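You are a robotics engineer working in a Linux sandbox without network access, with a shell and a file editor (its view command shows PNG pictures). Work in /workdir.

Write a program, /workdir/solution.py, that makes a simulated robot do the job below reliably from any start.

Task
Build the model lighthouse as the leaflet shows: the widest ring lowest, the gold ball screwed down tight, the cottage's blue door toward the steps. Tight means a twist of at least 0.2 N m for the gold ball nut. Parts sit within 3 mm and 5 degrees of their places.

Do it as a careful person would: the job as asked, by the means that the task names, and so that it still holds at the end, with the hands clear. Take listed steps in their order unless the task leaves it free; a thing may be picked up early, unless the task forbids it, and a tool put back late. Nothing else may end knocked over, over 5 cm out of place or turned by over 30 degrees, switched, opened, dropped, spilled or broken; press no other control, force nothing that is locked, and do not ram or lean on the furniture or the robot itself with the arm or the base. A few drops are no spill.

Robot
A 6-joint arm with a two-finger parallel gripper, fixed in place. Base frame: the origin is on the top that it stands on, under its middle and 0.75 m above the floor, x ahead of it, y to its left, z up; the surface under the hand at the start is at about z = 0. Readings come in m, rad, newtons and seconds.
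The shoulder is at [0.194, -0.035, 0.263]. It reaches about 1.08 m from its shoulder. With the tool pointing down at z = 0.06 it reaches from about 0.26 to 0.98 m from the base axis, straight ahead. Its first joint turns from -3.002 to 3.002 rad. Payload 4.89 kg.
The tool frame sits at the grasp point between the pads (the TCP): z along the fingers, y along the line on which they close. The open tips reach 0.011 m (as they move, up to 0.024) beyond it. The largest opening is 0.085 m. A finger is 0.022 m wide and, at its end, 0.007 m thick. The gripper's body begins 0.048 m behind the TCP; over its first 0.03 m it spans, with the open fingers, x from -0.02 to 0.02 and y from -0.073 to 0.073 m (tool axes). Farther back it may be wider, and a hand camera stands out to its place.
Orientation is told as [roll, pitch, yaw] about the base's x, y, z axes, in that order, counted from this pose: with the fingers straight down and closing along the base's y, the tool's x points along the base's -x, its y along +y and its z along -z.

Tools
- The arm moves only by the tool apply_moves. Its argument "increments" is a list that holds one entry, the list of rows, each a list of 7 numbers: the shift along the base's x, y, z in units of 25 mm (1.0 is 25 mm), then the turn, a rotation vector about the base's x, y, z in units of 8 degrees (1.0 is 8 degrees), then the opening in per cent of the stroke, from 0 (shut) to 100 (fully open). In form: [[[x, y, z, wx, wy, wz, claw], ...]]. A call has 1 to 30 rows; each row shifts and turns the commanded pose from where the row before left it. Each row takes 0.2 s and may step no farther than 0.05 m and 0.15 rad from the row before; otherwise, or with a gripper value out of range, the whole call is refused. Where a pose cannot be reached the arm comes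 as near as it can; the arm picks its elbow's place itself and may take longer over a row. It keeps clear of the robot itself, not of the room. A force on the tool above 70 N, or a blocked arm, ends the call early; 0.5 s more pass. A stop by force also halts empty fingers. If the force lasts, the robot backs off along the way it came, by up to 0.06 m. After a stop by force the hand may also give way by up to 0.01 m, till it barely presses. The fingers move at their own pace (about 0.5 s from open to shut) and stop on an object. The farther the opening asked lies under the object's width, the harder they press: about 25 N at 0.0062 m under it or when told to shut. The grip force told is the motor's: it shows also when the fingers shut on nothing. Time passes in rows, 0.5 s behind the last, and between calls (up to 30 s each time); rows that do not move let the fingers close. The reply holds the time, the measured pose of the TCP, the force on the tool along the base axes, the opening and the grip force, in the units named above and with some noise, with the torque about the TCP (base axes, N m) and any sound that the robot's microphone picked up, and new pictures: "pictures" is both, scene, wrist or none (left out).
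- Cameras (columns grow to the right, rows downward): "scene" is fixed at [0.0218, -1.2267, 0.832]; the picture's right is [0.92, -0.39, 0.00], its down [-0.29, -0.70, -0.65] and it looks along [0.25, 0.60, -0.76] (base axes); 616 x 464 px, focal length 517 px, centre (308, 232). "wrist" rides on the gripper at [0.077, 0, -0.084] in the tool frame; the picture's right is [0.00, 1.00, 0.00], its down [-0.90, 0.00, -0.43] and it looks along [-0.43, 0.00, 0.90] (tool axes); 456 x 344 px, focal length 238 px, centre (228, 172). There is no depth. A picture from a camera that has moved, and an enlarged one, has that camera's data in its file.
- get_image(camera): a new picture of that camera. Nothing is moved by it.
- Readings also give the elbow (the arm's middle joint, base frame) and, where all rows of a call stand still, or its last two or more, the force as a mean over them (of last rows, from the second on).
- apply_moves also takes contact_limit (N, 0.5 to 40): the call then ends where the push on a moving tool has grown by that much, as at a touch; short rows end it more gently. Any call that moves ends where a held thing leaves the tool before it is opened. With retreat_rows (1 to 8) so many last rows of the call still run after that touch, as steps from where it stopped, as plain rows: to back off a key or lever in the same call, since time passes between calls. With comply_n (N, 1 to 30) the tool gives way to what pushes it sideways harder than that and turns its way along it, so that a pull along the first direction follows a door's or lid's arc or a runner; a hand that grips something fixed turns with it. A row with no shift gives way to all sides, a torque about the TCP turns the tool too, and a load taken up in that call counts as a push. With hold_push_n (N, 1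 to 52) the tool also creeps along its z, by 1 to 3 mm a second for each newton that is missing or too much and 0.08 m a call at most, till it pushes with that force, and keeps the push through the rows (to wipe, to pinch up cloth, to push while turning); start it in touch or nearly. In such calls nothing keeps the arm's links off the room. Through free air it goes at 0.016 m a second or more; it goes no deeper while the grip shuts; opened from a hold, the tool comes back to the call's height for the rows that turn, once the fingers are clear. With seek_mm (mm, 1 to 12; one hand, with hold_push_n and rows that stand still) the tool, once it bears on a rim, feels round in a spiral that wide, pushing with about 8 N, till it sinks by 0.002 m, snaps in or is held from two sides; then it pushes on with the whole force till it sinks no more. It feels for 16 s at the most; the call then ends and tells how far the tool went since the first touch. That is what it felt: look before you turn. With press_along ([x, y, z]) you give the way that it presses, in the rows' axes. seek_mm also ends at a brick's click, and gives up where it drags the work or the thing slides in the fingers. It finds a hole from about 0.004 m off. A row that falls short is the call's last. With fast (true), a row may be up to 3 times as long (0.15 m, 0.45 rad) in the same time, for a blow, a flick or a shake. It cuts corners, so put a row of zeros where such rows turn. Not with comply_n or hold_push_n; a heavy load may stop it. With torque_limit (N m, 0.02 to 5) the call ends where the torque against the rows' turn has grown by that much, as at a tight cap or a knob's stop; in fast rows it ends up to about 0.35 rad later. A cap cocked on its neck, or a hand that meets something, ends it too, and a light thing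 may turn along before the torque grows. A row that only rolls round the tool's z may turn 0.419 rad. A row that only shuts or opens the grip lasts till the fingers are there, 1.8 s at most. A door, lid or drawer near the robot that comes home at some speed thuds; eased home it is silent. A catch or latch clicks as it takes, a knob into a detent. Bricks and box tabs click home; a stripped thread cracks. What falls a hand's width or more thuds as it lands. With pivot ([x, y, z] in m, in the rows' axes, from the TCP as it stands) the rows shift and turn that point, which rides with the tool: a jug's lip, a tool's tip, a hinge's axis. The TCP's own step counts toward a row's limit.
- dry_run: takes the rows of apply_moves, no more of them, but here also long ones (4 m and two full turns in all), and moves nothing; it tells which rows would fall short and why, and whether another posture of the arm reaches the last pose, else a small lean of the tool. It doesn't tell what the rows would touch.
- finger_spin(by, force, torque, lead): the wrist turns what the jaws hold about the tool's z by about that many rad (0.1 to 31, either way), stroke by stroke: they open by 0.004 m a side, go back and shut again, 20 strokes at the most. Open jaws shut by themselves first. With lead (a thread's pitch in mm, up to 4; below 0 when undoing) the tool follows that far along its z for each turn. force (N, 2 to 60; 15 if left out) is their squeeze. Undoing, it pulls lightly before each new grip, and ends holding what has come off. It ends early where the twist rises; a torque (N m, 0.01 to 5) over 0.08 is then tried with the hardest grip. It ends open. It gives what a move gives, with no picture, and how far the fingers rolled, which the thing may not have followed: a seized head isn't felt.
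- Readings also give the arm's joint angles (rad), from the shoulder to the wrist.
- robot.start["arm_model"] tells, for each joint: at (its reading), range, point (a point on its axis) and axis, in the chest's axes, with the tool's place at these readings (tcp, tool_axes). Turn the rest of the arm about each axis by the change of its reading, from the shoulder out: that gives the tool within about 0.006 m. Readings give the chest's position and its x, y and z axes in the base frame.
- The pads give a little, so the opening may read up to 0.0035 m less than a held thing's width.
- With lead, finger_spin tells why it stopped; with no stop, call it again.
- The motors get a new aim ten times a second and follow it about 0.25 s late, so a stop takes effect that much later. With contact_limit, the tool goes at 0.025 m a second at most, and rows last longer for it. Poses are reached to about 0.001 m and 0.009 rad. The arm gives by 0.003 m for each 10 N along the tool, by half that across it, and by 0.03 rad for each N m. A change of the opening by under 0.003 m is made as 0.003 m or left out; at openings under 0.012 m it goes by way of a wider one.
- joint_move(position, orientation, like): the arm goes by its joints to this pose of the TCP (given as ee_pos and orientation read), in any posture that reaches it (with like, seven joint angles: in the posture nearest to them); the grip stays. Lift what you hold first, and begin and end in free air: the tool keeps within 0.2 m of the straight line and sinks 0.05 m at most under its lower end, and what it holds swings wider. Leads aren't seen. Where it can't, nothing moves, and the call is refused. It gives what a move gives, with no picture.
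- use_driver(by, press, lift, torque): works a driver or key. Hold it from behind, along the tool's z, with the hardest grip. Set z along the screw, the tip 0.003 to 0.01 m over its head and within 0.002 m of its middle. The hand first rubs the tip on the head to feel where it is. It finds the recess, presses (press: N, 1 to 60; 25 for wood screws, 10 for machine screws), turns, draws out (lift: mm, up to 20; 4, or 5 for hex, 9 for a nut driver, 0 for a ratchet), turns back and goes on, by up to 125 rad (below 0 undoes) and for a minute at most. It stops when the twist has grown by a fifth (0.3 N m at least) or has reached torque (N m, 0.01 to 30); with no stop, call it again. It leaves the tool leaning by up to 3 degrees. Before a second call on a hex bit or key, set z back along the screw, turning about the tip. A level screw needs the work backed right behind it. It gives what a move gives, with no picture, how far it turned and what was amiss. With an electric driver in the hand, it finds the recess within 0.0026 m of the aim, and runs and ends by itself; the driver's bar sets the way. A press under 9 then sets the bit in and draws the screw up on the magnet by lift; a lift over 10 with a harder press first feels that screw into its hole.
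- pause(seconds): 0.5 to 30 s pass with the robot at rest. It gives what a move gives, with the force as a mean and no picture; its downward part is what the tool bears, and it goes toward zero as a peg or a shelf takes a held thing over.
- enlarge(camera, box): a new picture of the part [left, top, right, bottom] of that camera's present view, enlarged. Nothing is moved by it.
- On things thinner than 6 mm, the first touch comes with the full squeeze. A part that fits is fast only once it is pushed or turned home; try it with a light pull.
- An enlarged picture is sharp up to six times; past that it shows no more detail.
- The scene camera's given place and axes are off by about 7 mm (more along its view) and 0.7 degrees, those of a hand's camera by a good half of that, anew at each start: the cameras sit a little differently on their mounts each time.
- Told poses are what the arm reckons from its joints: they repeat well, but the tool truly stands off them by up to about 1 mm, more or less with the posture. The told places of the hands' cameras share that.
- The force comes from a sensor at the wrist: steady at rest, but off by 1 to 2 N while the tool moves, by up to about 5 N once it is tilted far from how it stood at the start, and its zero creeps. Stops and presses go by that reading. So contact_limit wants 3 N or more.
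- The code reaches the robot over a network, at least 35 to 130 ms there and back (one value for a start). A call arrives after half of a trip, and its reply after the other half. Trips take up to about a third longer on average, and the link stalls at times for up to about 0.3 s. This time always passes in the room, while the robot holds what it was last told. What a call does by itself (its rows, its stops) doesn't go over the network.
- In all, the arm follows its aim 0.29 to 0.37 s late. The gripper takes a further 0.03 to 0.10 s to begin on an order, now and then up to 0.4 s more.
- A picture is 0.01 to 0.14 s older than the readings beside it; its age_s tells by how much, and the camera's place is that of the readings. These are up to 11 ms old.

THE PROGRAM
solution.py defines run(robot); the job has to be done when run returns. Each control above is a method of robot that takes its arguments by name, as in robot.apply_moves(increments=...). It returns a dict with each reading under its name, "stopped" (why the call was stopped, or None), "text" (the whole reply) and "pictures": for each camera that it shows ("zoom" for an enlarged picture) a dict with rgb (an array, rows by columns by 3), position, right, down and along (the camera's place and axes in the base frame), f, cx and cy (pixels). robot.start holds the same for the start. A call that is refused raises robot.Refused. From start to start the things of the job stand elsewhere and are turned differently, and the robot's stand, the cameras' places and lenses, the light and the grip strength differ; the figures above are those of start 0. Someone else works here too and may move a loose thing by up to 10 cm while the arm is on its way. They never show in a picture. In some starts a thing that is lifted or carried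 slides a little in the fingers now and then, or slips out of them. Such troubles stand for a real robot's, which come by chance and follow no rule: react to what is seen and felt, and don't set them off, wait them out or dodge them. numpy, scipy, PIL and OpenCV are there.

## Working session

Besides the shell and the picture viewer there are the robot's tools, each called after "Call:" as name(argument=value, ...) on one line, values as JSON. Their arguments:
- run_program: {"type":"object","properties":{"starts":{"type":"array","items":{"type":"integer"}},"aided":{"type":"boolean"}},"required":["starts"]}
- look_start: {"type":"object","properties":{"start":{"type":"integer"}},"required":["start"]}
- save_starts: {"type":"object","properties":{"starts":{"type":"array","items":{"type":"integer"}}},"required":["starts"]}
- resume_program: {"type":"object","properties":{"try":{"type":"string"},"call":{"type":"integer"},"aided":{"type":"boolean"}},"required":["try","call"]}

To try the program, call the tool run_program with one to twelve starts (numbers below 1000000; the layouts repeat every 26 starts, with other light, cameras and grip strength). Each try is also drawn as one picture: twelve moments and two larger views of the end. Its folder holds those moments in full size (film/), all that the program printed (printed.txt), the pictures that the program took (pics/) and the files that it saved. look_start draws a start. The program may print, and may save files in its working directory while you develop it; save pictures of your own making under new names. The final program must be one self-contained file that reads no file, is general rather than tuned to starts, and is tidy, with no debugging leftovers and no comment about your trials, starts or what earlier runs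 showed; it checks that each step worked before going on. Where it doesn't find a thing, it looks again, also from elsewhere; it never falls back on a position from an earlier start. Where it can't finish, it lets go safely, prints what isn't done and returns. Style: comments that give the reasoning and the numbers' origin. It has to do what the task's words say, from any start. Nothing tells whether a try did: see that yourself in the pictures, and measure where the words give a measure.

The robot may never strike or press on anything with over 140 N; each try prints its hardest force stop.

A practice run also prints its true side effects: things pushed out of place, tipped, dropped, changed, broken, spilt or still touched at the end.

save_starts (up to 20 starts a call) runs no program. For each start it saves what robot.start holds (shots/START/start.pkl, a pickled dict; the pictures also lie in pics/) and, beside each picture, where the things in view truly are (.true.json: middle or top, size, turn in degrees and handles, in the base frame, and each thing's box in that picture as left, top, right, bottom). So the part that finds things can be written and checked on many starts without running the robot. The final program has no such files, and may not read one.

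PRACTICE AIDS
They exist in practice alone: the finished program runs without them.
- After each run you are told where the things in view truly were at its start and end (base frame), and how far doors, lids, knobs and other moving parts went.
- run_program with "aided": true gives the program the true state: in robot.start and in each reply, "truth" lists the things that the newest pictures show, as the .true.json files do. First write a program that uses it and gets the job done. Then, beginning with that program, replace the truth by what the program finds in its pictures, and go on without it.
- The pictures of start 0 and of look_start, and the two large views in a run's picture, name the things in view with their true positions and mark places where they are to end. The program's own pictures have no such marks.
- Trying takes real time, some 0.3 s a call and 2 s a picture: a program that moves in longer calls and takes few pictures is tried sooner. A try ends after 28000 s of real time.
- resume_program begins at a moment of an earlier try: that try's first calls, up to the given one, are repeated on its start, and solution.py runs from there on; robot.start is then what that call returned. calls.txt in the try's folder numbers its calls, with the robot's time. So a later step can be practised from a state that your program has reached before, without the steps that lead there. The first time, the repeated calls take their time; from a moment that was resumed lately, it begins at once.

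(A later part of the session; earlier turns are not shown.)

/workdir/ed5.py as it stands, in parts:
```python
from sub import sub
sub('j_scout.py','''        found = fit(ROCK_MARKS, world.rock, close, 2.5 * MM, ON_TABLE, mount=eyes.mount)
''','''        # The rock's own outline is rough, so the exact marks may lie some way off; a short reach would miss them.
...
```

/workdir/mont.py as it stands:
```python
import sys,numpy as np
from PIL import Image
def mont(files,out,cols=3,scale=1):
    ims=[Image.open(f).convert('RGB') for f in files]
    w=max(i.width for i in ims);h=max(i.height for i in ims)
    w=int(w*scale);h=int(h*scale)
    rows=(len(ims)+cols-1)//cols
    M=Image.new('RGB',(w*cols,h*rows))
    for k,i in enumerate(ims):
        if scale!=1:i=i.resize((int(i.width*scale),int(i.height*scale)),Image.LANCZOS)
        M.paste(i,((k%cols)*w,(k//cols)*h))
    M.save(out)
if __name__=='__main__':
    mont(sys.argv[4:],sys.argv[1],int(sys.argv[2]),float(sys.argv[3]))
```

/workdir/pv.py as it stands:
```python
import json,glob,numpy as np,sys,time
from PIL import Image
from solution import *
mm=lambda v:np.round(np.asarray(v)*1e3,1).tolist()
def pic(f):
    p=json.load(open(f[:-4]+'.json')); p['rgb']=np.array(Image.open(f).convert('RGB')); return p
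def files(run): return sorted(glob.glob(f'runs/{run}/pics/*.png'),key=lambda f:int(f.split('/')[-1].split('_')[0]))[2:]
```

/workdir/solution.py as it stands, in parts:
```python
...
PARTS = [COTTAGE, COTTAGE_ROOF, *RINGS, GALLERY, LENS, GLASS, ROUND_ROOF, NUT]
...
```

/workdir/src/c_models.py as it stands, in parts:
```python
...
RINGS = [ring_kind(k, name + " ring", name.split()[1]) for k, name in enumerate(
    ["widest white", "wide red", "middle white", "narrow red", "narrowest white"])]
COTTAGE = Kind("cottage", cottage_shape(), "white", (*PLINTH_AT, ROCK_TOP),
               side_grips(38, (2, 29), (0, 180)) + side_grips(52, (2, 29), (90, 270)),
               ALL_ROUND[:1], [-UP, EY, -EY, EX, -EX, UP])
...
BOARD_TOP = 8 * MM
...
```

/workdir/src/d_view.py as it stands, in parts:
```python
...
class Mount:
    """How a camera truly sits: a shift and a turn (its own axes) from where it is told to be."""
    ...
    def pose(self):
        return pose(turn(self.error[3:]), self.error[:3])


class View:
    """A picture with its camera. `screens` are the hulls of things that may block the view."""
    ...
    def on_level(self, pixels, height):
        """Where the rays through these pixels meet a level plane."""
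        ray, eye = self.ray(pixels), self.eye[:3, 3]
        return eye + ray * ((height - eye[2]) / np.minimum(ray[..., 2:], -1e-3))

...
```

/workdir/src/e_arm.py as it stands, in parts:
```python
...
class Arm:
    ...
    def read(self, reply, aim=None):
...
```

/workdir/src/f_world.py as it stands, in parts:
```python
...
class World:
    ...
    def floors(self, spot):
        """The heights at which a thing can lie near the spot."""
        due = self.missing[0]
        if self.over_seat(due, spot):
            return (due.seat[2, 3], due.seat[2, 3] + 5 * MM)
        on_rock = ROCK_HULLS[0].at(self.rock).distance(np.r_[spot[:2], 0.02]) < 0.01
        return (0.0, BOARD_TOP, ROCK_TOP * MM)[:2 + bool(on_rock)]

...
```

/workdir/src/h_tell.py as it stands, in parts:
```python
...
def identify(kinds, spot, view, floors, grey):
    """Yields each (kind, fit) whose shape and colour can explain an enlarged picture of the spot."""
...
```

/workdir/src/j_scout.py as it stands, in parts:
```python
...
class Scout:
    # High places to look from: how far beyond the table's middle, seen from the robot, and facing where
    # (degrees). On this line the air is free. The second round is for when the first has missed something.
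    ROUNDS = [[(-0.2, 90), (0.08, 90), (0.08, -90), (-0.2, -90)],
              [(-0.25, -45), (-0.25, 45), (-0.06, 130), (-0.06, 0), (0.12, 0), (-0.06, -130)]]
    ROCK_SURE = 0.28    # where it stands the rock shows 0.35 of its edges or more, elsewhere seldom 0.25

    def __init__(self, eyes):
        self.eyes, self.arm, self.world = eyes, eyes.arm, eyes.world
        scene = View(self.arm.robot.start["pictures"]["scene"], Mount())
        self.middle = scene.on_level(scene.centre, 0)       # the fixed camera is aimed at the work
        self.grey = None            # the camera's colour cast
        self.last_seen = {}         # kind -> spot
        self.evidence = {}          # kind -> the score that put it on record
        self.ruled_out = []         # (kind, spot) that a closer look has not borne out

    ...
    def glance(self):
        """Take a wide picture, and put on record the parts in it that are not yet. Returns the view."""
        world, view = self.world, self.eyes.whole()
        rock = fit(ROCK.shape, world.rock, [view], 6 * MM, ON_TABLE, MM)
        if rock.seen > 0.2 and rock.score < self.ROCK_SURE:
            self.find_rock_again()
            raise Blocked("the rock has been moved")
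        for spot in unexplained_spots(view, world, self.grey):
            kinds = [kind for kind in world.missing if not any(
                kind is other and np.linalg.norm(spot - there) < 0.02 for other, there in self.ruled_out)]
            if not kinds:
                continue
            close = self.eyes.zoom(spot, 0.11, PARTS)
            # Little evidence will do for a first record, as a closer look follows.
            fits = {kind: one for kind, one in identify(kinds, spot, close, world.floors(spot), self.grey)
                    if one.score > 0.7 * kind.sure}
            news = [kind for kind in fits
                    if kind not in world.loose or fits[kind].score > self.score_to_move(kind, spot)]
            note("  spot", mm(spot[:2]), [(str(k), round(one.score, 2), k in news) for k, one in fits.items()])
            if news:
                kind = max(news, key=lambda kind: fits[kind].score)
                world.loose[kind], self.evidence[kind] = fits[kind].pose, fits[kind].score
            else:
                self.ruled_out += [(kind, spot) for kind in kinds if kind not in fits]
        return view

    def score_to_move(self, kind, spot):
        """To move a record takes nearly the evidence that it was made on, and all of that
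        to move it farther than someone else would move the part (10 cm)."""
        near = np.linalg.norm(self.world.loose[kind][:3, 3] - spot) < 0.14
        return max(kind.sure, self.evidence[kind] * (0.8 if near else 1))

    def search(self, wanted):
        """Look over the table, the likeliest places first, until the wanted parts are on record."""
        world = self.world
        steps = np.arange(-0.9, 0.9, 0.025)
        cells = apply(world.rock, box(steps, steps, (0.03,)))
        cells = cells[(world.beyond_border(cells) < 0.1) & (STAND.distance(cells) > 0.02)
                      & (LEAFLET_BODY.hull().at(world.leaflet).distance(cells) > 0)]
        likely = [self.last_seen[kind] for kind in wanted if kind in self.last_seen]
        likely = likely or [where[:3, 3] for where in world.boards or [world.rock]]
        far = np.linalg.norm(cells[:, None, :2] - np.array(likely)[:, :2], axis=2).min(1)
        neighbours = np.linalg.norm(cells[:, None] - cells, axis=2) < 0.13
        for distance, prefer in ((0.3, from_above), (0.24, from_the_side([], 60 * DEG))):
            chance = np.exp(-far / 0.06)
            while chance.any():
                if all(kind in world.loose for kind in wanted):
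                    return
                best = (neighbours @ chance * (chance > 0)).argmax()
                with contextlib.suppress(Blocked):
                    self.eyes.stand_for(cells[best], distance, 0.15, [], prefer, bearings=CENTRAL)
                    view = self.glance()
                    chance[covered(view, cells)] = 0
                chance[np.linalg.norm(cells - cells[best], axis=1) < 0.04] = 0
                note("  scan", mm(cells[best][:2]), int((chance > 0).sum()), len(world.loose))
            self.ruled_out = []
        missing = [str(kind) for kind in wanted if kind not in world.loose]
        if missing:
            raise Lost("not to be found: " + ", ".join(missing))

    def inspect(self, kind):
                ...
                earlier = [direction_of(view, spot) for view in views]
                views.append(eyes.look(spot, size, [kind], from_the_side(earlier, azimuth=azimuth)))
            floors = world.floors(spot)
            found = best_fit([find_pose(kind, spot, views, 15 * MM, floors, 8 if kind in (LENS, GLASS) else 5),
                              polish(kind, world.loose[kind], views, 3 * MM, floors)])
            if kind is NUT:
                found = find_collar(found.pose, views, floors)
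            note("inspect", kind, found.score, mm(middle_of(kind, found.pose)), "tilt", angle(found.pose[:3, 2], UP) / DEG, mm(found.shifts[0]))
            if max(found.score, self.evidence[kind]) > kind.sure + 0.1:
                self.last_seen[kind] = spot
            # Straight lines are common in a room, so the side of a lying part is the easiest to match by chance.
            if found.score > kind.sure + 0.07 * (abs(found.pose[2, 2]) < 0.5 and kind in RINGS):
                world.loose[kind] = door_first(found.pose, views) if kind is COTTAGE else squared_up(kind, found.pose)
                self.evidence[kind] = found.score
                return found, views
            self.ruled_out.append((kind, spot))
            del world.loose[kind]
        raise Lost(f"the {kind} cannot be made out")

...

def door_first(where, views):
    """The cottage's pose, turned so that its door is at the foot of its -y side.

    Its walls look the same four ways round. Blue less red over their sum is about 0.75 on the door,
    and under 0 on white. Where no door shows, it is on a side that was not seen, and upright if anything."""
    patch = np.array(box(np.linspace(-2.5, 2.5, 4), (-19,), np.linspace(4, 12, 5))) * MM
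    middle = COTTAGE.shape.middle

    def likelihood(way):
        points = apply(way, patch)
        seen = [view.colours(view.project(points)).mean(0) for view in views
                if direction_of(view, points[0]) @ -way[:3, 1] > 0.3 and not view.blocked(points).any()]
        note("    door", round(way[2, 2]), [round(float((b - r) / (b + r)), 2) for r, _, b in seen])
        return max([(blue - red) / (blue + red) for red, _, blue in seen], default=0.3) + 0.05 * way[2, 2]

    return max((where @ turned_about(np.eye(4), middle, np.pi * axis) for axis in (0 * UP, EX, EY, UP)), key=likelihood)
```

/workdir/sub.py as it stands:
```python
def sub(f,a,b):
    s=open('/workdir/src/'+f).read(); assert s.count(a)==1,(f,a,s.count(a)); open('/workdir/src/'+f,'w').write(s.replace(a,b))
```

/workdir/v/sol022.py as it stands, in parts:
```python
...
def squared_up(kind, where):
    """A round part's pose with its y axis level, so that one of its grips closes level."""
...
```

```bash
cd /workdir && python3 - <<'EOF'
import glob
F=sorted(glob.glob('runs/031_start1011/pics/*.png'),key=lambda f:int(f.split('/')[-1].split('_')[0]))
print([f.split('/')[-1][:-4] for f in F if 100<int(f.split('/')[-1].split('_')[0])<160])
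EOF
cat src/h_tell.py
```

```text
['103_zoom', '106_zoom', '111_zoom', '113_zoom', '115_zoom', '117_zoom', '119_zoom', '122_zoom', '128_zoom', '131_zoom', '134_wrist', '135_zoom', '136_zoom', '138_zoom', '139_zoom', '142_zoom', '144_wrist', '145_zoom', '146_zoom', '147_zoom', '150_wrist', '151_zoom', '152_zoom', '154_zoom', '155_zoom', '156_zoom', '158_zoom']


# ----------------------------------------------------------------------------
# Noticing the small parts, and telling which is which
# ----------------------------------------------------------------------------

# The ranges of green over red, blue over red, and red against the wood round it. They are taken
# with the rock as neutral grey, and leave room for glare and shade.
COLOURS = {"white": ((0.83, 1.2), (0.68, 1.4), (0.55, 9)), "red": ((0, 0.52), (0, 0.5), (0.35, 9)),
           "brick": ((0.45, 0.67), (0, 0.48), (0.4, 9)), "dark": ((0.8, 1.4), (0.6, 1.9), (0, 0.5)),
           "yellow": ((0.72, 0.9), (0, 0.3), (0.4, 9)), "gold": ((0.58, 0.745), (0, 0.3), (0.35, 9)),
           "glass": ((0.78, 1.1), (0.5, 1.1), (0.4, 1.1)), "wood": ((0.6, 0.88), (0, 0.68), (0.55, 9))}


def grey_of(rock, views):
    """The colour of the rock's top, relative to its red: the camera's colour cast."""
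    points = apply(rock, np.array(box(np.linspace(10, 60, 6), np.linspace(-45, 25, 8), (ROCK_TOP,))) * MM)
    colour = np.median(np.vstack([view.colours(view.project(points)) for view in views]), axis=0)
    return colour / colour[0]


def has_colour(name, colours, view, grey):
    r, g, b = np.moveaxis(colours / grey, -1, 0) + 1
    measures = (g / r, b / r, r / np.median(view.rgb[::4, ::4, 0]))
    return np.all([(low <= value) & (value <= high) for value, (low, high) in zip(measures, COLOURS[name])], axis=0)


def around(spot, radii):
    return np.array([spot + r * level(a) for r in radii for a in np.arange(0, 2 * np.pi, 0.004 / r)])


def busy_map(view, grid, cell, grey):
    """For each point of a level grid: the plain edges there as a tensor (xx, xy, yy), and whether
    it is white or red, which is all that shows in the middle of a large ring."""
    pixels = view.project(grid)
    top = view.tones(pixels, max(0.6 * cell * view.scale(grid.mean((0, 1))), 0.5))
    gx, gy = cv2.Sobel(top, -1, 1, 0, scale=1 / 8), cv2.Sobel(top, -1, 0, 1, scale=1 / 8)
    tensor = np.stack([(gx * gx).sum(2), (gx * gy).sum(2), (gy * gy).sum(2)], -1)
    power = tensor[..., 0] + tensor[..., 2] + 1e-6
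    tensor *= (np.clip((np.sqrt(power) - 5) / 6, 0, 1) / power)[..., None]
    plain = [has_colour(name, view.colours(pixels), view, grey) for name in ("white", "red")]
    return np.dstack([tensor, plain[0] | plain[1]]) * view.shows(pixels)[..., None]


def unexplained_spots(view, world, grey):
    """Yields places where edges run in more than one direction and no known thing accounts for them.

    The world is asked anew each time, so a part that has been told is not reported twice."""
    cell, count, eye = 1.5 * MM, 480, view.eye[:3, 3]
    steps = (np.arange(count) - count // 2) * cell
    grid = (view.on_level(view.centre * [1, 0.65], BOARD_TOP + MM)
            + np.stack(np.broadcast_arrays(steps[:, None], steps, 0), -1))
    busy = busy_map(view, grid, cell, grey)
    coarse = grid[1::3, 1::3].reshape(-1, 3)

    def fine(mask):
        return np.kron(mask.reshape(count // 3, -1), np.ones((3, 3), bool))

    def hidden(points, hulls):
        return np.any([hull.grown(5 * MM).cuts(points, eye) for hull in hulls], axis=0)

    # Passed over: what is far off or seen at a slant, the boards' rims, and the rock but for its flat top.
    rock = [hull.at(world.rock) for hull in ROCK_HULLS]
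    on_rock = hidden(coarse, rock[:1])
    busy[..., 3] *= ~fine(on_rock)
    half_way_down = view.on_level(view.project(coarse), ROCK_TOP * MM) - ROCK_TOP / 2 * MM * UP
    ignored = on_rock & (rock[0].distance(half_way_down) > (1 - ROCK_TOP / 2) * MM)
    ignored |= hidden(coarse, rock[1:]) | (world.beyond_border(coarse) > 0.13) | (unit(eye - coarse)[:, 2] < 0.6)
    for where in world.boards:
        ignored |= np.abs(beyond_board(where, coarse)) < 5 * MM
    while True:
        free = ~fine(ignored | hidden(coarse, world.hulls(without=[BOARD, ROCK])))
        xx, xy, yy, plain = np.moveaxis(cv2.GaussianBlur(busy * free[..., None], (0, 0), 0.013 / cell), -1, 0)
        # Parts come to 0.12 or more; shadows, glare and wood figure seldom to 0.08.
        notable = free * ((xx + yy) / 2 - np.hypot((xx - yy) / 2, xy) + 0.15 * plain)
        if notable.max() < 0.085:
            return
        peak = grid.reshape(-1, 3)[notable.argmax()]
        ignored |= np.linalg.norm(coarse - peak, axis=1) < 0.022
        spot, ring = view.on_level(view.project(peak), 0.02), around(peak, [0.045])
        ring = ring[~hidden(ring, world.hulls(without=[BOARD])) & view.shows(view.project(ring))]
        on_table = len(ring) < 20 or has_colour("wood", view.colours(view.project(ring)), view, grey).mean() > 0.35
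        if on_table and view.shows(view.project(around(spot, [0.033]))).mean() > 0.85:
            yield spot


def covered(view, spots):
    """At which of these spots the search for unexplained ones would have noticed a part."""
    rim = np.array([0.042 * level(a) for a in np.arange(8) * np.pi / 4])
    return (view.shows(view.project(spots[:, None] + rim)).all(1) & ~view.blocked(spots)
            & (unit(view.eye[:3, 3] - spots)[:, 2] > 0.68))


def colour_of(kind, where, view):
    points = kind.shape.skin[::3]
    points = apply(where, points[~kind.shape.hides(points, apply(inverse(where), view.eye[:3, 3]))])
    return np.median(view.colours(view.project(points)), axis=0)


def identify(kinds, spot, view, floors, grey):
    """Yields each (kind, fit) whose shape and colour can explain an enlarged picture of the spot."""
    near = view.colours(view.project(around(spot, np.arange(4, 30, 4) * MM)))
    for kind in kinds:
        if has_colour(kind.colour, near, view, grey).mean() > 0.04:
            tries = 8 if kind in (LENS, GLASS) else 3       # their faint edges rank the rough poses poorly
            one = find_pose(kind, spot, [view], 21 * MM, floors, tries, finest=0.3 * MM)
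            if one.seen > 0.5 and has_colour(kind.colour, colour_of(kind, one.pose, view), view, grey):
                yield kind, one
```

```bash
cd /workdir && python3 - <<'EOF'
import glob,os
run='031_start1011'
F=sorted(glob.glob(f'runs/{run}/pics/*.png'),key=lambda f:int(f.split('/')[-1].split('_')[0]))[2:]
C=[l.split() for l in open(f'runs/{run}/calls.txt') if 'get_image' in l or 'enlarge' in l]
print(len(F),len(C))
m={int(c[0]):f for c,f in zip(C,F)}
sel=[k for k in m if 118<=k<=148][:24]
print(sel)
os.system('python3 mont.py v/a.png 6 0.5 '+' '.join(m[k] for k in sel))
sel=[k for k in m if 730<=k<=765][:24]
print(sel)
os.system('python3 mont.py v/b.png 6 0.5 '+' '.join(m[k] for k in sel))
EOF
```

```text
412 412
[118, 119, 120, 121, 123, 124, 125, 126, 127, 128, 130, 132, 133, 134, 135, 136, 138, 139, 140, 141, 142, 143, 144, 146]
[730, 732, 734, 743, 745, 747, 749, 751, 753, 755, 757, 759, 760, 761, 762, 763, 764, 765]
```

View /workdir/v/a.png

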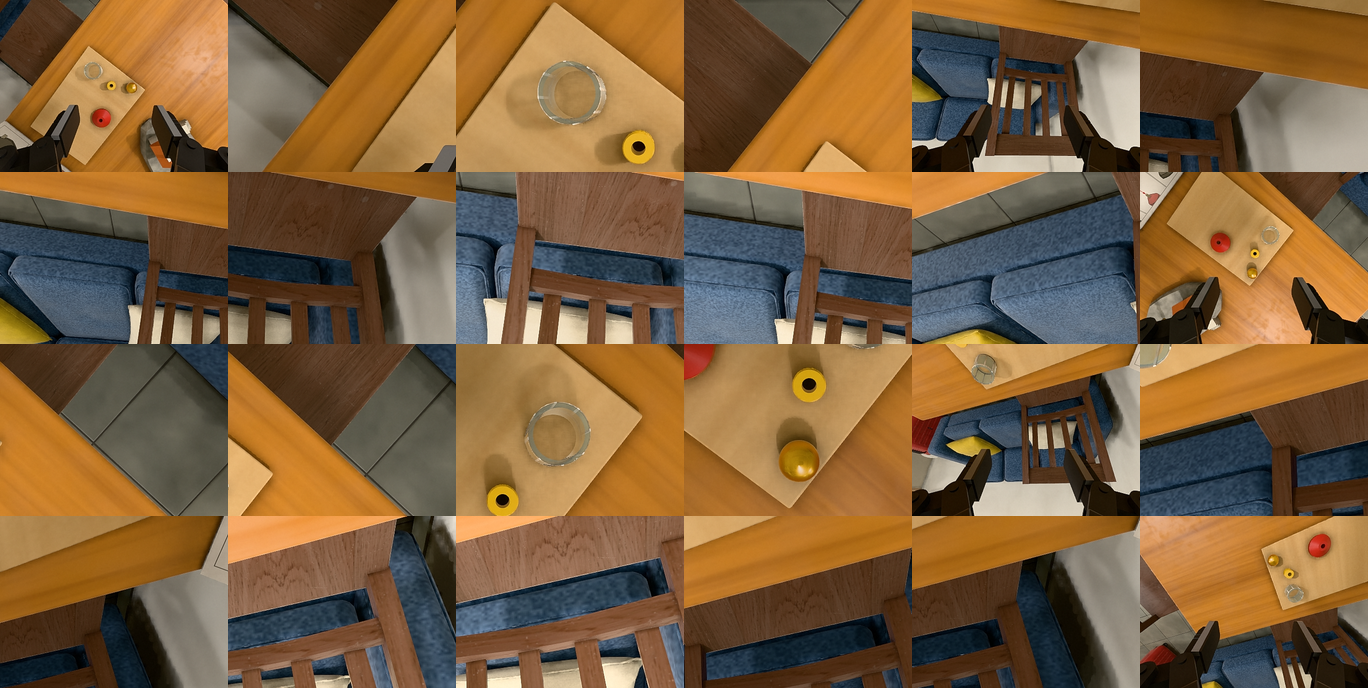

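```bash
cd /workdir && cat > cm.py <<'EOF'
import glob,os,sys
def callmap(run):
    F=sorted(glob.glob(f'runs/{run}/pics/*.png'),key=lambda f:int(f.split('/')[-1].split('_')[0]))[2:]
    C=[l.split() for l in open(f'runs/{run}/calls.txt') if 'get_image' in l or 'enlarge' in l]
    return {int(c[0]):f for c,f in zip(C,F)}
if __name__=='__main__':
    m=callmap(sys.argv[1]); a,b=int(sys.argv[2]),int(sys.argv[3])
    sel=[k for k in m if a<=k<=b][:42]
    print(sel)
    os.system(f'python3 mont.py {sys.argv[4]} 7 0.42 '+' '.join(m[k] for k in sel))
EOF
python3 cm.py 031_start1011 25 75 v/a.png
```

```text
[25, 27, 29, 30, 31, 32, 33, 34, 35, 36, 38, 39, 40, 41, 42, 43, 44, 46, 47, 49, 51, 54, 58, 60, 62, 64, 66, 68, 75]
```

View /workdir/v/a.png

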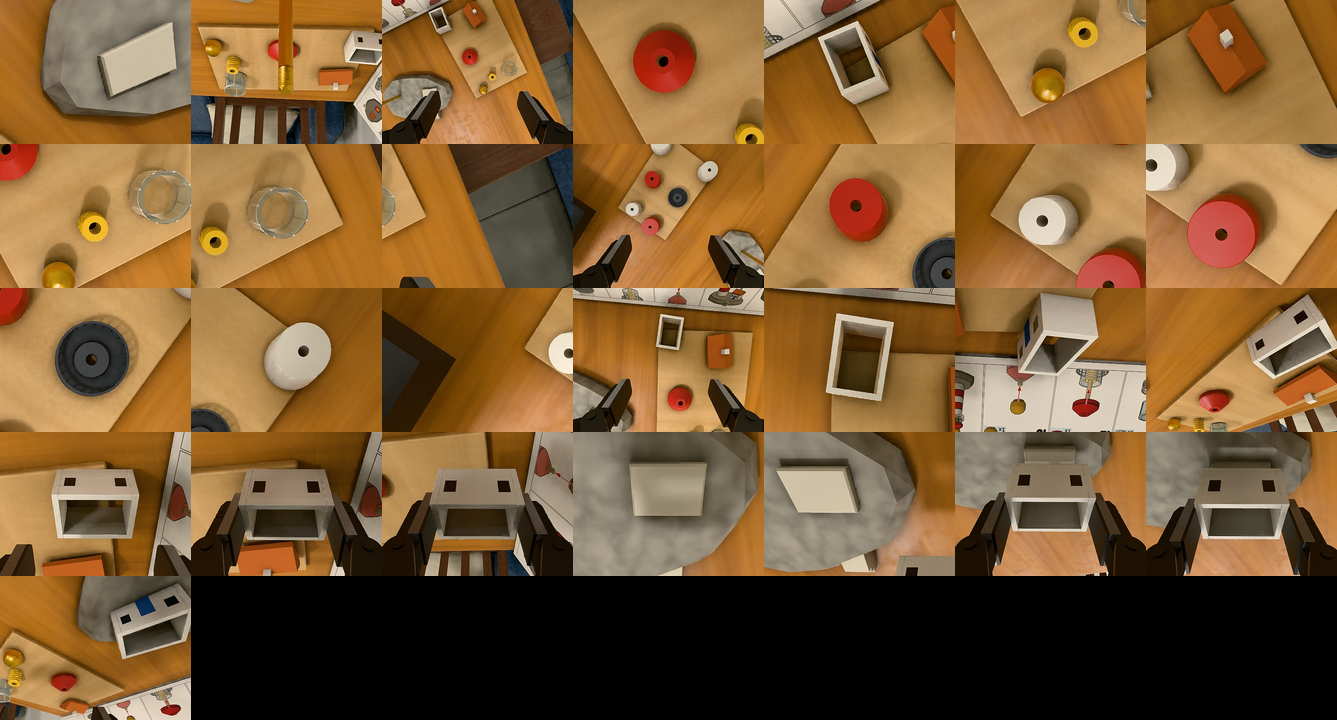

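View /workdir/v/b.png

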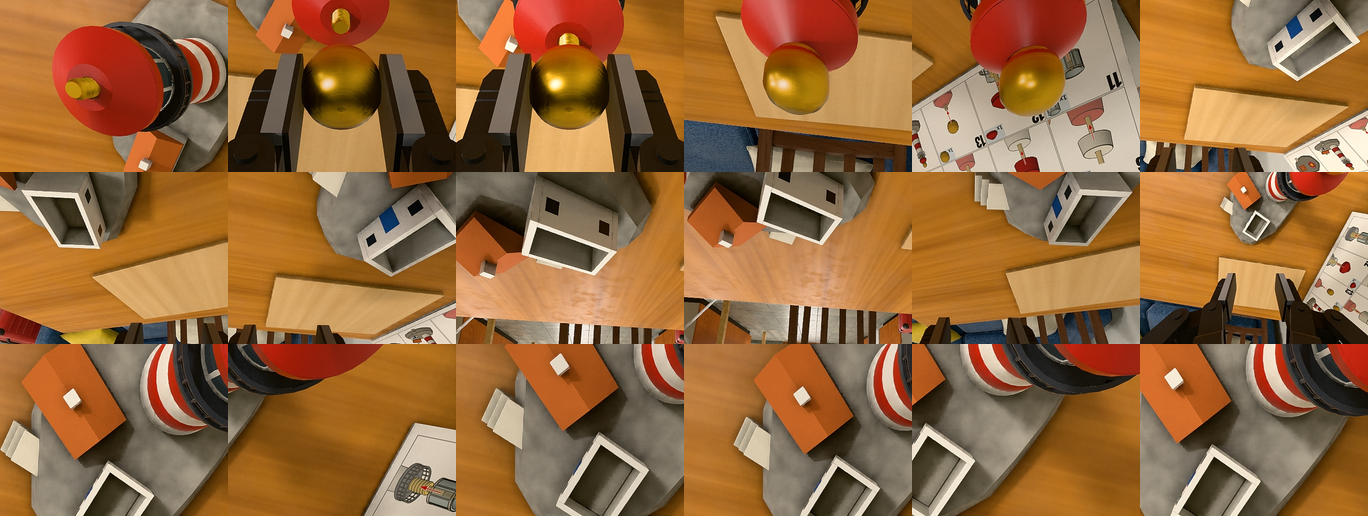

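```bash
cd /workdir && python3 - <<'EOF'
import glob,re,ast,collections,numpy as np
from solution import *
print({str(k):k.sure for k in PARTS})
S=collections.defaultdict(list)
for f in glob.glob('runs/0[23]*/notes.txt'):
    for l in open(f):
        m=re.match(r'\s+spot (\[.*?\]) (\[.*\])',l)
        if m:
            try: L=eval(m.group(2).replace('np.True_','True').replace('np.False_','False'))
            except Exception as e: continue
            new=[x for x in L if x[2]]
            if new:
                b=max(new,key=lambda x:x[1]); S[b[0]].append(b[1])
for k,v in S.items():
    print(k.ljust(24),np.histogram(v,np.arange(0.1,1.01,0.05))[0])
print(np.round(np.arange(0.1,1.01,0.05),2))
EOF
cat src/f_world.py | sed -n 1,110p
```

```text
{'cottage': 0.58, 'cottage roof': 0.5, 'widest white ring': 0.58, 'wide red ring': 0.58, 'middle white ring': 0.58, 'narrow red ring': 0.58, 'narrowest white ring': 0.58, 'gallery': 0.38, 'lens': 0.5, 'lantern glass': 0.42, 'round roof': 0.58, 'gold ball nut': 0.45}


# ----------------------------------------------------------------------------
# What stands where, and which poses and ways are clear
# ----------------------------------------------------------------------------

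# Between its stops the hand keeps above any part that may lie somewhere unseen: 33 mm and a board.
STRAYS = Hull(UP[None], np.array([0.041]), 0 * UP, np.inf)


class World:
    AMPLE = 0.03        # clearances are only told up to this
    OVERHANG = 0.095    # how far the hand may stand out over the border: its half width and 2 cm

    def __init__(self):
        self.rock = None
        self.loose = {}             # kind -> pose on the table
        self.built = []             # kinds that sit on the rock
        self.boards = []
        self.leaflet = None
        self.border = None          # the sides of the area that the kit takes up
        self.failed = []            # tool poses that the arm could not get to
        self.held = None            # (kind, its pose in the tool's frame)

    @property
    def missing(self):
        """The parts that are still to be fitted, in the leaflet's order."""
        return [kind for kind in PARTS if kind not in self.built]

    def seat(self, kind):
        return self.rock @ kind.seat

    def over_seat(self, kind, spot):
        return np.linalg.norm((spot - self.seat(kind)[:3, 3])[:2]) < 0.02 and spot[2] > kind.seat[2, 3]

    def floors(self, spot):
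        """The heights at which a thing can lie near the spot."""
        due = self.missing[0]
        if self.over_seat(due, spot):
            return (due.seat[2, 3], due.seat[2, 3] + 5 * MM)
        on_rock = ROCK_HULLS[0].at(self.rock).distance(np.r_[spot[:2], 0.02]) < 0.01
        return (0.0, BOARD_TOP, ROCK_TOP * MM)[:2 + bool(on_rock)]

    def draw_border(self):
        """The convex area round the kit and the robot. What stands outside it is not known."""
        points = [SHOULDER] + [apply(self.rock, ROCK.shape.middle) + 0.13 * level(a) for a in np.arange(12) * 30 * DEG]
        points += [corner for where in self.boards for corner in apply(where, BOARD.shape.outer)]
        points += list(apply(self.leaflet, [-0.21 * EY, 0.21 * EY]))
        self.border = ConvexHull(np.array(points)[:, :2]).equations

    def beyond_border(self, points):
        if self.border is None:
            return np.zeros(points.shape[:-1])
        return (points[..., :2] @ self.border[:, :2].T + self.border[:, 2]).max(-1)

    def overhang(self, tools):
        """How far hand or wrist stand out over the border, at one pose or many."""
        corners = self.beyond_border(HAND_CORNERS @ np.swapaxes(tools[..., :3, :], -1, -2)).max(-1)
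        return np.maximum(corners, self.beyond_border(tools[..., :3, 3] - TOOL * tools[..., :3, 2]) + WRIST_GIRTH)

    def allows(self, tools):
        """Which of the poses are in reach, over the known area, and unlike those that have failed."""
        joints = joints_for(tools)
        out = within_range(joints) & (self.overhang(tools) < self.OVERHANG)
        for failed in self.failed:
            out &= np.abs(joints - joints_for(failed)).max(-1) > 0.2
        return out

    def hulls(self, without=()):
        out = [STAND] + [BOARD.shape.hull.at(where) for where in self.boards if BOARD not in without]
        out += [kind.shape.hull.at(where) for kind, where in self.loose.items() if kind not in without]
        out += [kind.shape.hull.at(self.seat(kind)) for kind in self.built if kind not in without]
        if self.rock is not None and ROCK not in without:
            out += [hull.at(self.rock) for hull in ROCK_HULLS]
        if self.leaflet is not None and LEAFLET not in without:
            out.append(LEAFLET_BODY.hull().at(self.leaflet))
        return out

    def room_at(self, balls, hulls):
        """The free room round each ball (x, y, z, radius)."""
        points, radius = balls[:, :3], balls[:, 3]
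        room = np.minimum(points[:, 2], self.AMPLE + radius)
        for hull in hulls:
            near = ((points - hull.middle) ** 2).sum(1) < (hull.radius + self.AMPLE + radius) ** 2
            if near.any():
                room[near] = np.minimum(room[near], hull.distance(points[near]))
        return room - radius

    def rough_room(self, tools, opening, hulls):
        """An upper bound of the hand's clearance at many poses at once."""
        rough = hand(opening).rough
        points = rough[:, :3] @ tools[:, :3, :3].transpose(0, 2, 1) + tools[:, None, :3, 3]
        balls = np.c_[points.reshape(-1, 3), np.tile(rough[:, 3], len(tools))]
        return self.room_at(balls, hulls).reshape(len(tools), -1).min(1)

    def room(self, tool, opening, hulls, laden=False):
        """The clearance of hand and arm (the arm with 10 mm to spare), and of the load if asked."""
        joints = joints_for(tool)
        if np.isnan(joints).any():
            return -1.0
        fine = hand(opening).fine
        balls = [np.c_[apply(tool, fine[:, :3]), fine[:, 3]], skeleton(joints)[1] + [0, 0, 0, 10 * MM]]
        if laden and self.held:
            kind, inside = self.held
            balls.append(np.c_[apply(tool @ inside, kind.shape.skin), np.zeros(len(kind.shape.skin))])
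        return float(self.room_at(np.vstack(balls), hulls).min())

    @staticmethod
    def raised(tool, height):
        """The pose lifted to that height, and drawn in toward the base if the arm needs it."""Traceback (most recent call last):
  File "<stdin>", line 11, in <module>
IndexError: tuple index out of range
```

```bash
cd /workdir && python3 - <<'EOF'
import glob,re,ast,collections,numpy as np
S=collections.defaultdict(list)
for f in glob.glob('runs/0[23]*/notes.txt'):
    for l in open(f):
        m=re.match(r'\s+spot (\[.*?\]) (\[.*\])',l)
        if m:
            try: L=eval(m.group(2).replace('np.True_','True').replace('np.False_','False'))
            except Exception as e: continue
            new=[x for x in L if len(x)>2 and x[2]]
            if new:
                b=max(new,key=lambda x:x[1]); S[b[0]].append(b[1])
for k,v in S.items():
    print(k.ljust(22),' '.join('%3d'%n for n in np.histogram(v,np.arange(0.25,1.11,0.05))[0]))
print(' '*22,' '.join('%3d'%round(100*n) for n in np.arange(0.25,1.06,0.05)))
EOF
cat > y9.py <<'EOF'
exec(open('pv.py').read())
from cm import callmap
run='031_start1011'; M=callmap(run); m=Mount()
for c in (36,44,119,121,133,134):
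    v=View(pic(M[c]),m); spot=v.on_level(v.size/2,0.02)
    print(c,mm(spot),[(str(k),round(o.score,2),round(o.pose[2,2],2)) for k,o in identify([k for k in PARTS],spot,v,(0,BOARD_TOP),np.array([1,.93,.8]))],flush=True)
EOF
OMP_NUM_THREADS=1 timeout 500 python3 y9.py
```

```text
narrowest white ring     0   0   0   2   5   3   0   0   0   1   0   2   4  29  27   0   0
narrow red ring          0   0   0   0   0   0   0   0   0   0   0   0  11  47   1   0   0
gallery                  1   1   0   1   0   0   1   0   1   0   3   8  10  27   1   0   0
widest white ring        0   0   0   1   2   2   1   1   1   2   2   9  26   6   0   0   0
middle white ring        0   0   0   1   3   1   1   0   0   0   0  32  18   3   0   0   0
wide red ring            0   0   0   1   0   0   0   0   0   0   0   1   8  38   3   0   0
round roof               0   0   0   0   1   0   0   0   0   0   0   2  14  32   8   0   0
cottage                  0   0   0   1   0   0   1   1   3   1   1   2  10  28  10   0   0
gold ball nut            0   3   1   1   3   0   0   4   0   1   3   9   7  19  37   6   0
lens                     0   0   0   0   0   0   2   1   0   0   2   8  20  36   5   0   0
lantern glass            2   5   2   2   8  10   7  10  27  13   1   0   0   0   0   0   0
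cottage roof             0   0   0   0   0   0   0   1   0   1   6  17  20   6   0   0   0
                        25  30  35  40  45  50  55  60  65  70  75  80  85  90  95 100 105
36 [161.3, -1045.9, 20.0] [('cottage', 0.47, np.float64(0.36)), ('widest white ring', 0.69, np.float64(-0.3)), ('middle white ring', 0.67, np.float64(-0.32)), ('narrowest white ring', 0.45, np.float64(-0.36)), ('lantern glass', 0.28, np.float64(0.36))]
44 [140.6, -202.4, 20.0] [('cottage roof', 0.19, np.float64(-0.87)), ('gold ball nut', 0.27, np.float64(-0.49))]
119 [336.8, -1034.5, 20.0] [('cottage roof', 0.25, np.float64(0.89)), ('lantern glass', 0.23, np.float64(-0.43)), ('gold ball nut', 0.55, np.float64(-0.44))]
121 [158.8, -1040.1, 20.0] [('gold ball nut', 0.33, np.float64(-0.42))]
133 [118.5, -1066.9, 20.0] [('cottage', 0.65, np.float64(-0.42)), ('widest white ring', 0.34, np.float64(0.33)), ('middle white ring', 0.24, np.float64(0.35)), ('narrowest white ring', 0.26, np.float64(-0.28)), ('lantern glass', 0.33, np.float64(0.33))]
134 [161.9, -1060.9, 20.0] [('cottage', 0.23, np.float64(0.97)), ('widest white ring', 0.48, np.float64(-0.33)), ('middle white ring', 0.5, np.float64(-0.33)), ('narrowest white ring', 0.38, np.float64(-0.24)), ('lantern glass', 0.36, np.float64(0.24))]
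```

```bash
cd /workdir && cp -r src src_bak7 && cat > ed6.py <<'EOF'
from sub import sub
sub('j_scout.py','''            fits = {kind: one for kind, one in identify(kinds, spot, close, world.floors(spot), self.grey)
                    if one.score > 0.7 * kind.sure}
            news = [kind for kind in fits
                    if kind not in world.loose or fits[kind].score > self.score_to_move(kind, spot)]
''','''            fits = {kind: one for kind, one in identify(kinds, spot, close, world.floors(spot), self.grey)
                    if one.score > 0.7 * kind.sure}
            news = {kind: evidence_of(kind, one) for kind, one in fits.items()
                    if kind not in world.loose or evidence_of(kind, one) > self.score_to_move(kind, spot)}
''')
sub('j_scout.py','''                kind = max(news, key=lambda kind: fits[kind].score)
                world.loose[kind], self.evidence[kind] = fits[kind].pose, fits[kind].score
''','''                kind = max(news, key=news.get)
                world.loose[kind], self.evidence[kind] = fits[kind].pose, news[kind]
''')
sub('j_scout.py','''        """Look over the table, the likeliest places first, until the wanted parts are on record."""
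''','''        """Look over the table until the wanted parts are on record: where they were last seen, then the boards.

        A doubtful record does not end the search before the likely places have all been seen."""
''')
sub('j_scout.py','''        likely = [self.last_seen[kind] for kind in wanted if kind in self.last_seen]
        likely = likely or [where[:3, 3] for where in world.boards or [world.rock]]
        far = np.linalg.norm(cells[:, None, :2] - np.array(likely)[:, :2], axis=2).min(1)
''','''        likely = [(self.last_seen[kind], 0) for kind in wanted if kind in self.last_seen]
        likely += [(where[:3, 3], 0.2 * bool(likely)) for where in world.boards or [world.rock]]
        far = np.min([np.linalg.norm((cells - spot)[:, :2], axis=1) + handicap for spot, handicap in likely], axis=0)
''')
sub('j_scout.py','''                if all(kind in world.loose for kind in wanted):
                    return
''','''                likely_seen = not chance[far < 0.16].any()      # that far lie a board's corners from its middle
                if all(kind in world.loose and (likely_seen or self.evidence[kind] > kind.sure + self.PLAIN)
                       for kind in wanted):
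                    return
''')
sub('j_scout.py','''            if max(found.score, self.evidence[kind]) > kind.sure + 0.1:
                self.last_seen[kind] = spot
            # Straight lines are common in a room, so the side of a lying part is the easiest to match by chance.
            if found.score > kind.sure + 0.07 * (abs(found.pose[2, 2]) < 0.5 and kind in RINGS):
                world.loose[kind] = door_first(found.pose, views) if kind is COTTAGE else squared_up(kind, found.pose)
                self.evidence[kind] = found.score
''','''            evidence = evidence_of(kind, found)
            if max(evidence, self.evidence[kind]) > kind.sure + self.PLAIN:
                self.last_seen[kind] = spot
            if evidence > kind.sure:
                world.loose[kind] = door_first(found.pose, views) if kind is COTTAGE else squared_up(kind, found.pose)
                self.evidence[kind] = evidence
''')
sub('j_scout.py','''elsewhere seldom 0.25
''','''elsewhere seldom 0.25
    PLAIN = 0.12        # a chance match with the furniture hardly ever scores so much over a part's `sure`
''')
sub('j_scout.py','''def door_first(where, views):''','''def evidence_of(kind, found):
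    """Straight lines are common in a room, so the side of a lying ring is the easiest to match by chance."""
    return found.score - 0.07 * (kind in RINGS and abs(found.pose[2, 2]) < 0.5)


def door_first(where, views):''')
EOF
python3 ed6.py; python3 final.py; grep -n "BOARD = \|BOARD_HALF\|def beyond_board" -A1 src/*.py | head -12; cat src/x_note.py src/y_dev.py; sed -n 425,445p runs/031_start1003/calls.txt
```

```text
unused in edges {'eye'}
unused in skin {'step'}
unused attrs set()
unused globals [] []
2392 lines; long: []
src/c_models.py:242:BOARD = Kind("board", Shape(Block(box((-130, 130), (-90, 90), (0, 8)), 6 * MM, lambda a, b: min(a[2], b[2]) > 7),
src/c_models.py-243-                            grain=20 * MM), "board", alike=HALF_ROUND)
--
src/c_models.py:246:def beyond_board(board, points):
src/c_models.py-247-    return (np.abs(apply(inverse(board), points)) - BOARD.shape.outer.max(0))[:, :2].max(1)


def note(*words):
    with open("notes.txt", "a") as f:
        print(*[round(w, 2) if isinstance(w, float) else w for w in words], file=f)


def mm(v):
    return np.round(np.asarray(v) * 1e3, 1).tolist()


def describe(plan):
    g = plan[0]
    return "lean %d tip %s flaw %.2f cost %.2f open %.0f" % (round(np.arctan2(-g.tool[2, 0], -g.tool[2, 2]) / DEG), mm(apply(g.tool, [0, 0, fingertip(g.width)])), g.flaw, plan[1].cost, (plan[1].opening - g.width) / MM)


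# ---- development hooks (not part of the final program) ----
import pickle, traceback, sys
NAMES={'widest white tower ring':RINGS[0],'wide red tower ring':RINGS[1],'middle white tower ring':RINGS[2],'narrow red tower ring':RINGS[3],'narrowest white tower ring':RINGS[4],'gallery':GALLERY,'yellow lens':LENS,'lantern glass':GLASS,'round red roof':ROUND_ROOF,'white cottage':COTTAGE,'cottage roof':COTTAGE_ROOF,'gold ball nut':NUT}
LOG=[]; CALLS=[]; TRUTH={}; JOB=[]
class Spy:
    def __init__(s,robot):
        s.r=robot; s.start=robot.start; s.Refused=robot.Refused; s.n=0; s.see(robot.start)
    def see(s,r):
        for t in r.get('truth') or []:
            o=TRUTH.get(t['name']); k=NAMES.get(t['name'])
            if o and np.linalg.norm(np.subtract(o['centre'],t['centre']))>0.003 and not(k and JOB and (k in JOB[0].world.built or (JOB[0].world.held and JOB[0].world.held[0] is k))):
                note('   #%d TRUTH moved'%s.n,t['name'],o['centre'],'->',t['centre'],'yaw',o.get('yaw'),t.get('yaw'),'tilt',t.get('tilt'))
            TRUTH[t['name']]=t
    def __getattr__(s,name):
        def call(**kw):
            r=getattr(s.r,name)(**kw); s.see(r); s.n+=1
            CALLS.append((s.n,name,kw,{k:v for k,v in r.items() if k not in('pictures','truth')}))
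            if r.get('stopped') and not any(w in r['stopped'] for w in('as much as was asked','sank','twist')): note('   #%d'%s.n,r['stopped'])
            if 'heard' in r['text']: note('   #%d'%s.n,[l for l in r['text'].split('\n') if 'heard' in l])
            for cam,p in (r.get('pictures') or {}).items():
                J=JOB[0]; W=J.world; f=sys._getframe(1); st=[]
                while f and len(st)<5: st.append(f.f_code.co_name); f=f.f_back
                import cv2
                LOG.append(dict(n=s.n,cam=kw.get('camera'),zoom=cam=='zoom',stack=st,pic={**p,'rgb':cv2.imencode('.jpg',np.asarray(p['rgb']),[cv2.IMWRITE_JPEG_QUALITY,98,cv2.IMWRITE_JPEG_SAMPLING_FACTOR,cv2.IMWRITE_JPEG_SAMPLING_FACTOR_444])[1]},tool=J.arm.tool.copy(),opening=J.arm.opening,mount=J.eyes.mount.error.copy(),truth=r.get('truth'),
                    rock=W.rock,loose={k.name:v.copy() for k,v in W.loose.items()},built=[k.name for k in W.built],held=W.held and (W.held[0].name,W.held[1].copy()),boards=list(W.boards),leaflet=W.leaflet,kind=CUR[0]))
            return r
        return call
CUR=[None]
_insp=Scout.inspect
def insp(self,kind):
    out=_insp(self,kind); t=[TRUTH.get(n) for n,k in NAMES.items() if k is kind][0]
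    if t: note('   vs truth',mm(middle_of(kind,self.world.loose[kind])-t['centre']),'tilt',t['tilt'])
    return out
Scout.inspect=insp
_add=Job.add
def add(self,kind):
    CUR[0]=kind.name; note('==',kind,'call',self.robot.n,'t',self.arm.reply['time']); return _add(self,kind)
Job.add=add
_run=run
def run(robot):
    spy=Spy(robot); init=Job.__init__
    def init2(self,r): JOB[:]=[self]; init(self,r)
    Job.__init__=init2
    try: _run(spy)
    except Exception: print(traceback.format_exc())
    finally:
        Job.__init__=init
        pickle.dump(dict(log=LOG,calls=CALLS,start=robot.start),open('log.pkl','wb')); print('END call',spy.n,'t',JOB[0].arm.reply['time'])
425 893.9 s apply_moves
426 893.9 s enlarge
427 896.8 s apply_moves
428 896.9 s enlarge
429 899.0 s apply_moves
430 899.1 s enlarge
431 901.1 s apply_moves
432 901.1 s enlarge
433 903.4 s apply_moves
434 903.4 s enlarge
435 906.2 s apply_moves
436 907.6 s apply_moves
437 971.0 s finger_spin
438 1031.8 s finger_spin
439 1065.1 s finger_spin
440 1066.0 s apply_moves
441 1067.5 s apply_moves
442 1070.3 s apply_moves
443 1070.3 s enlarge
444 1072.7 s apply_moves
445 1072.7 s enlarge
```

```bash
cd /workdir && cat > solution.py <<'EOF'
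import numpy as np
def show(r):
    for t in r.get('truth') or []:
        if t['name'] in ('cottage roof','white cottage','grey model rock','gold ball nut'):
            print('   ',t['name'],t['centre'],t.get('yaw'),t.get('tilt'))
def run(robot):
    s=robot.start
    print(s['ee_pos'],s['orientation'],s['ft_force'],s['wrist_torque'],s['opening'])
    show(robot.get_image(camera='scene'))
    for _ in range(3):
        s=robot.finger_spin(by=31,force=20,torque=0.35,lead=1.25)
        print(s['ee_pos'],s['orientation'],s['ft_force'],s['wrist_torque'],s['opening'],s['text'].split('\n')[-3:])
        show(robot.get_image(camera='scene'))
        if s['stopped']: break
EOF
```

```text
(no output)
```

Call:
resume_program(try="031_start1003", call=436, aided=true)

```text
start 1003: the program ran to its end; ended at 1065 s after 7 calls; force stops 0; side effects: none; picture: runs/032_start1003/film.png
truly, at the start (base frame, m): grey model rock middle [0.244, -0.642, 0.112], turned -39.0 degrees; widest white tower ring middle [0.401, -0.228, 0.021], turned 133.0 degrees; wide red tower ring middle [0.168, -0.382, 0.021], turned -133.0 degrees; middle white tower ring middle [0.392, -0.414, 0.019], turned -146.0 degrees; narrow red tower ring middle [0.291, -0.276, 0.021], turned -88.0 degrees; narrowest white tower ring middle [0.206, -0.278, 0.021], turned -88.0 degrees; gallery middle [0.294, -0.364, 0.016], turned -88.0 degrees; yellow lens middle [0.321, -0.906, 0.02], turned 155.0 degrees; lantern glass middle [0.228, -0.902, 0.024], turned -10.0 degrees; round red roof middle [0.287, -0.837, 0.019], turned -90.0 degrees; white cottage middle [0.388, -0.818, 0.023], turned 90.0 degrees; cottage roof middle [0.377, -0.924, 0.025], turned 0.0 degrees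; gold ball nut middle [0.171, -0.886, 0.02], turned -160.0 degrees; lighthouse ring board middle [0.293, -0.32, 0.004], turned -88.0 degrees; mosquito heater switch middle [0.51, -0.56, 0.025], turned to -7.0 degrees (shut -7.0, open 7.0); mosquito mat heater middle [0.558, -0.57, 0.028], turned -90.0 degrees
truly, at the end (base frame, m): grey model rock middle [0.243, -0.641, 0.112], turned -39.0 degrees; widest white tower ring middle [0.219, -0.601, 0.037], turned 39.0 degrees; wide red tower ring middle [0.219, -0.6, 0.063], turned -98.0 degrees; middle white tower ring middle [0.218, -0.601, 0.089], turned -158.0 degrees; narrow red tower ring middle [0.218, -0.601, 0.115], turned -107.0 degrees; gallery middle [0.218, -0.601, 0.162], turned -99.0 degrees; lantern glass middle [0.219, -0.601, 0.175], turned 0.0 degrees; round red roof middle [0.219, -0.601, 0.201], turned -84.0 degrees; white cottage middle [0.292, -0.659, 0.039], turned -39.0 degrees; cottage roof middle [0.291, -0.659, 0.065], turned -39.0 degrees; gold ball nut middle [0.219, -0.6, 0.223], turned -163.0 degrees; mosquito heater switch middle [0.51, -0.56, 0.025], turned to -7.0 degrees (shut -7.0, open 7.0); lighthouse ring board middle [0.293, -0.32, 0.004], turned -88.0 degrees; lighthouse parts board middle [0.292, -0.882, 0.004], turned -90.0 degrees; mosquito mat heater middle [0.558, -0.57, 0.028], turned -90.0 degrees; lighthouse leaflet middle [0.57, -0.835, 0.133], turned -90.0 degrees
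truly, parts that move: mosquito heater switch turns from -7 (shut) to 7 (open) degrees: -7 at the start, -7 to -7 on the way, -7 at the end
[0.2193, -0.6023, 0.2498] [0.002, 0.003, -1.454] [0.7, -0.5, 0.7] [0.04, 0.05, 0.04] 0.0256
    grey model rock [0.243, -0.642, 0.112] -38.0 0
    white cottage [0.292, -0.66, 0.039] -38.0 0
    cottage roof [0.292, -0.661, 0.065] -38.0 0
    gold ball nut [0.219, -0.601, 0.231] -146.0 0
[0.2192, -0.6008, 0.2456] [0.009, 0.009, 2.028] [0.7, 0.4, 0.1] [-0.1, 0.1, 0.0] 0.038 ['chest axes: [[1.0, 0.0, 0.0], [0.0, 1.0, 0.0], [0.0, 0.0, 1.0]]', 'fingers rolled: 18.5', 'strokes: 7']
    grey model rock [0.243, -0.642, 0.112] -39.0 0
    white cottage [0.292, -0.66, 0.039] -38.0 0
    cottage roof [0.292, -0.66, 0.065] -38.0 0
[0.2188, -0.6006, 0.2423] [-0.005, 0.007, 2.204] [0.9, 0.2, 0.2] [-0.04, 0.13, -0.03] 0.0376 ['chest axes: [[1.0, 0.0, 0.0], [0.0, 1.0, 0.0], [0.0, 0.0, 1.0]]', 'fingers rolled: 15.533', 'strokes: 6']
    grey model rock [0.243, -0.642, 0.112] -39.0 0
    white cottage [0.292, -0.66, 0.039] -38.0 0
    cottage roof [0.291, -0.66, 0.065] -38.0 0
[0.2187, -0.6001, 0.2413] [0.002, -0.002, -1.668] [0.5, -0.1, 0.4] [0.0, 0.09, 0.0] 0.038 ['fingers rolled: 3.683', 'strokes: 4', 'stopped: the twist at the wrist rose to the torque asked for']
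    grey model rock [0.243, -0.641, 0.112] -39.0 0
    white cottage [0.292, -0.659, 0.039] -39.0 0
    cottage roof [0.291, -0.659, 0.065] -39.0 0
    gold ball nut [0.219, -0.6, 0.223] -163.0 0
```

```bash
cd /workdir && cp solution.py spin_exp.py && sed -i 's/for _ in range(3):/for _ in range(0):/' solution.py
```

```text
(no output)
```

Call:
resume_program(try="031_start1003", call=438, aided=true)

```text
start 1003: the program ran to its end; ended at 1032 s after 1 calls; force stops 0; side effects: none; picture: runs/033_start1003/film.png
truly, at the start (base frame, m): grey model rock middle [0.244, -0.642, 0.112], turned -39.0 degrees; widest white tower ring middle [0.401, -0.228, 0.021], turned 133.0 degrees; wide red tower ring middle [0.168, -0.382, 0.021], turned -133.0 degrees; middle white tower ring middle [0.392, -0.414, 0.019], turned -146.0 degrees; narrow red tower ring middle [0.291, -0.276, 0.021], turned -88.0 degrees; narrowest white tower ring middle [0.206, -0.278, 0.021], turned -88.0 degrees; gallery middle [0.294, -0.364, 0.016], turned -88.0 degrees; yellow lens middle [0.321, -0.906, 0.02], turned 155.0 degrees; lantern glass middle [0.228, -0.902, 0.024], turned -10.0 degrees; round red roof middle [0.287, -0.837, 0.019], turned -90.0 degrees; white cottage middle [0.388, -0.818, 0.023], turned 90.0 degrees; cottage roof middle [0.377, -0.924, 0.025], turned 0.0 degrees; gold ball nut middle [0.171, -0.886, 0.02], turned -160.0 degrees; lighthouse ring board middle [0.293, -0.32, 0.004], turned -88.0 degrees; mosquito heater switch middle [0.51, -0.56, 0.025], turned to -7.0 degrees (shut -7.0, open 7.0); mosquito mat heater middle [0.558, -0.57, 0.028], turned -90.0 degrees
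truly, at the end (base frame, m): grey model rock middle [0.243, -0.642, 0.112], turned -39.0 degrees; widest white tower ring middle [0.219, -0.601, 0.037], turned 38.0 degrees; wide red tower ring middle [0.219, -0.601, 0.063], turned -98.0 degrees; middle white tower ring middle [0.218, -0.601, 0.089], turned -159.0 degrees; narrow red tower ring middle [0.219, -0.601, 0.115], turned -107.0 degrees; gallery middle [0.219, -0.601, 0.162], turned -99.0 degrees; lantern glass middle [0.219, -0.601, 0.175], turned 0.0 degrees; round red roof middle [0.219, -0.601, 0.202], turned -84.0 degrees; white cottage middle [0.292, -0.66, 0.039], turned -39.0 degrees; cottage roof middle [0.291, -0.66, 0.065], turned -39.0 degrees; gold ball nut middle [0.219, -0.601, 0.224], turned 49.0 degrees; mosquito heater switch middle [0.51, -0.56, 0.025], turned to -7.0 degrees (shut -7.0, open 7.0); lighthouse ring board middle [0.293, -0.32, 0.004], turned -88.0 degrees; lighthouse parts board middle [0.292, -0.882, 0.004], turned -90.0 degrees; mosquito mat heater middle [0.558, -0.57, 0.028], turned -90.0 degrees; lighthouse leaflet middle [0.57, -0.835, 0.133], turned -90.0 degrees
truly, parts that move: mosquito heater switch turns from -7 (shut) to 7 (open) degrees: -7 at the start, -7 to -7 on the way, -7 at the end
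[0.2192, -0.6004, 0.2418] [0.004, 0.01, 2.04] [0.7, -0.1, 0.5] [0.0, 0.12, -0.01] 0.0376
    grey model rock [0.243, -0.642, 0.112] -39.0 0
    white cottage [0.292, -0.66, 0.039] -39.0 0
    cottage roof [0.291, -0.66, 0.065] -39.0 0
    gold ball nut [0.219, -0.601, 0.224] 49.0 0
```

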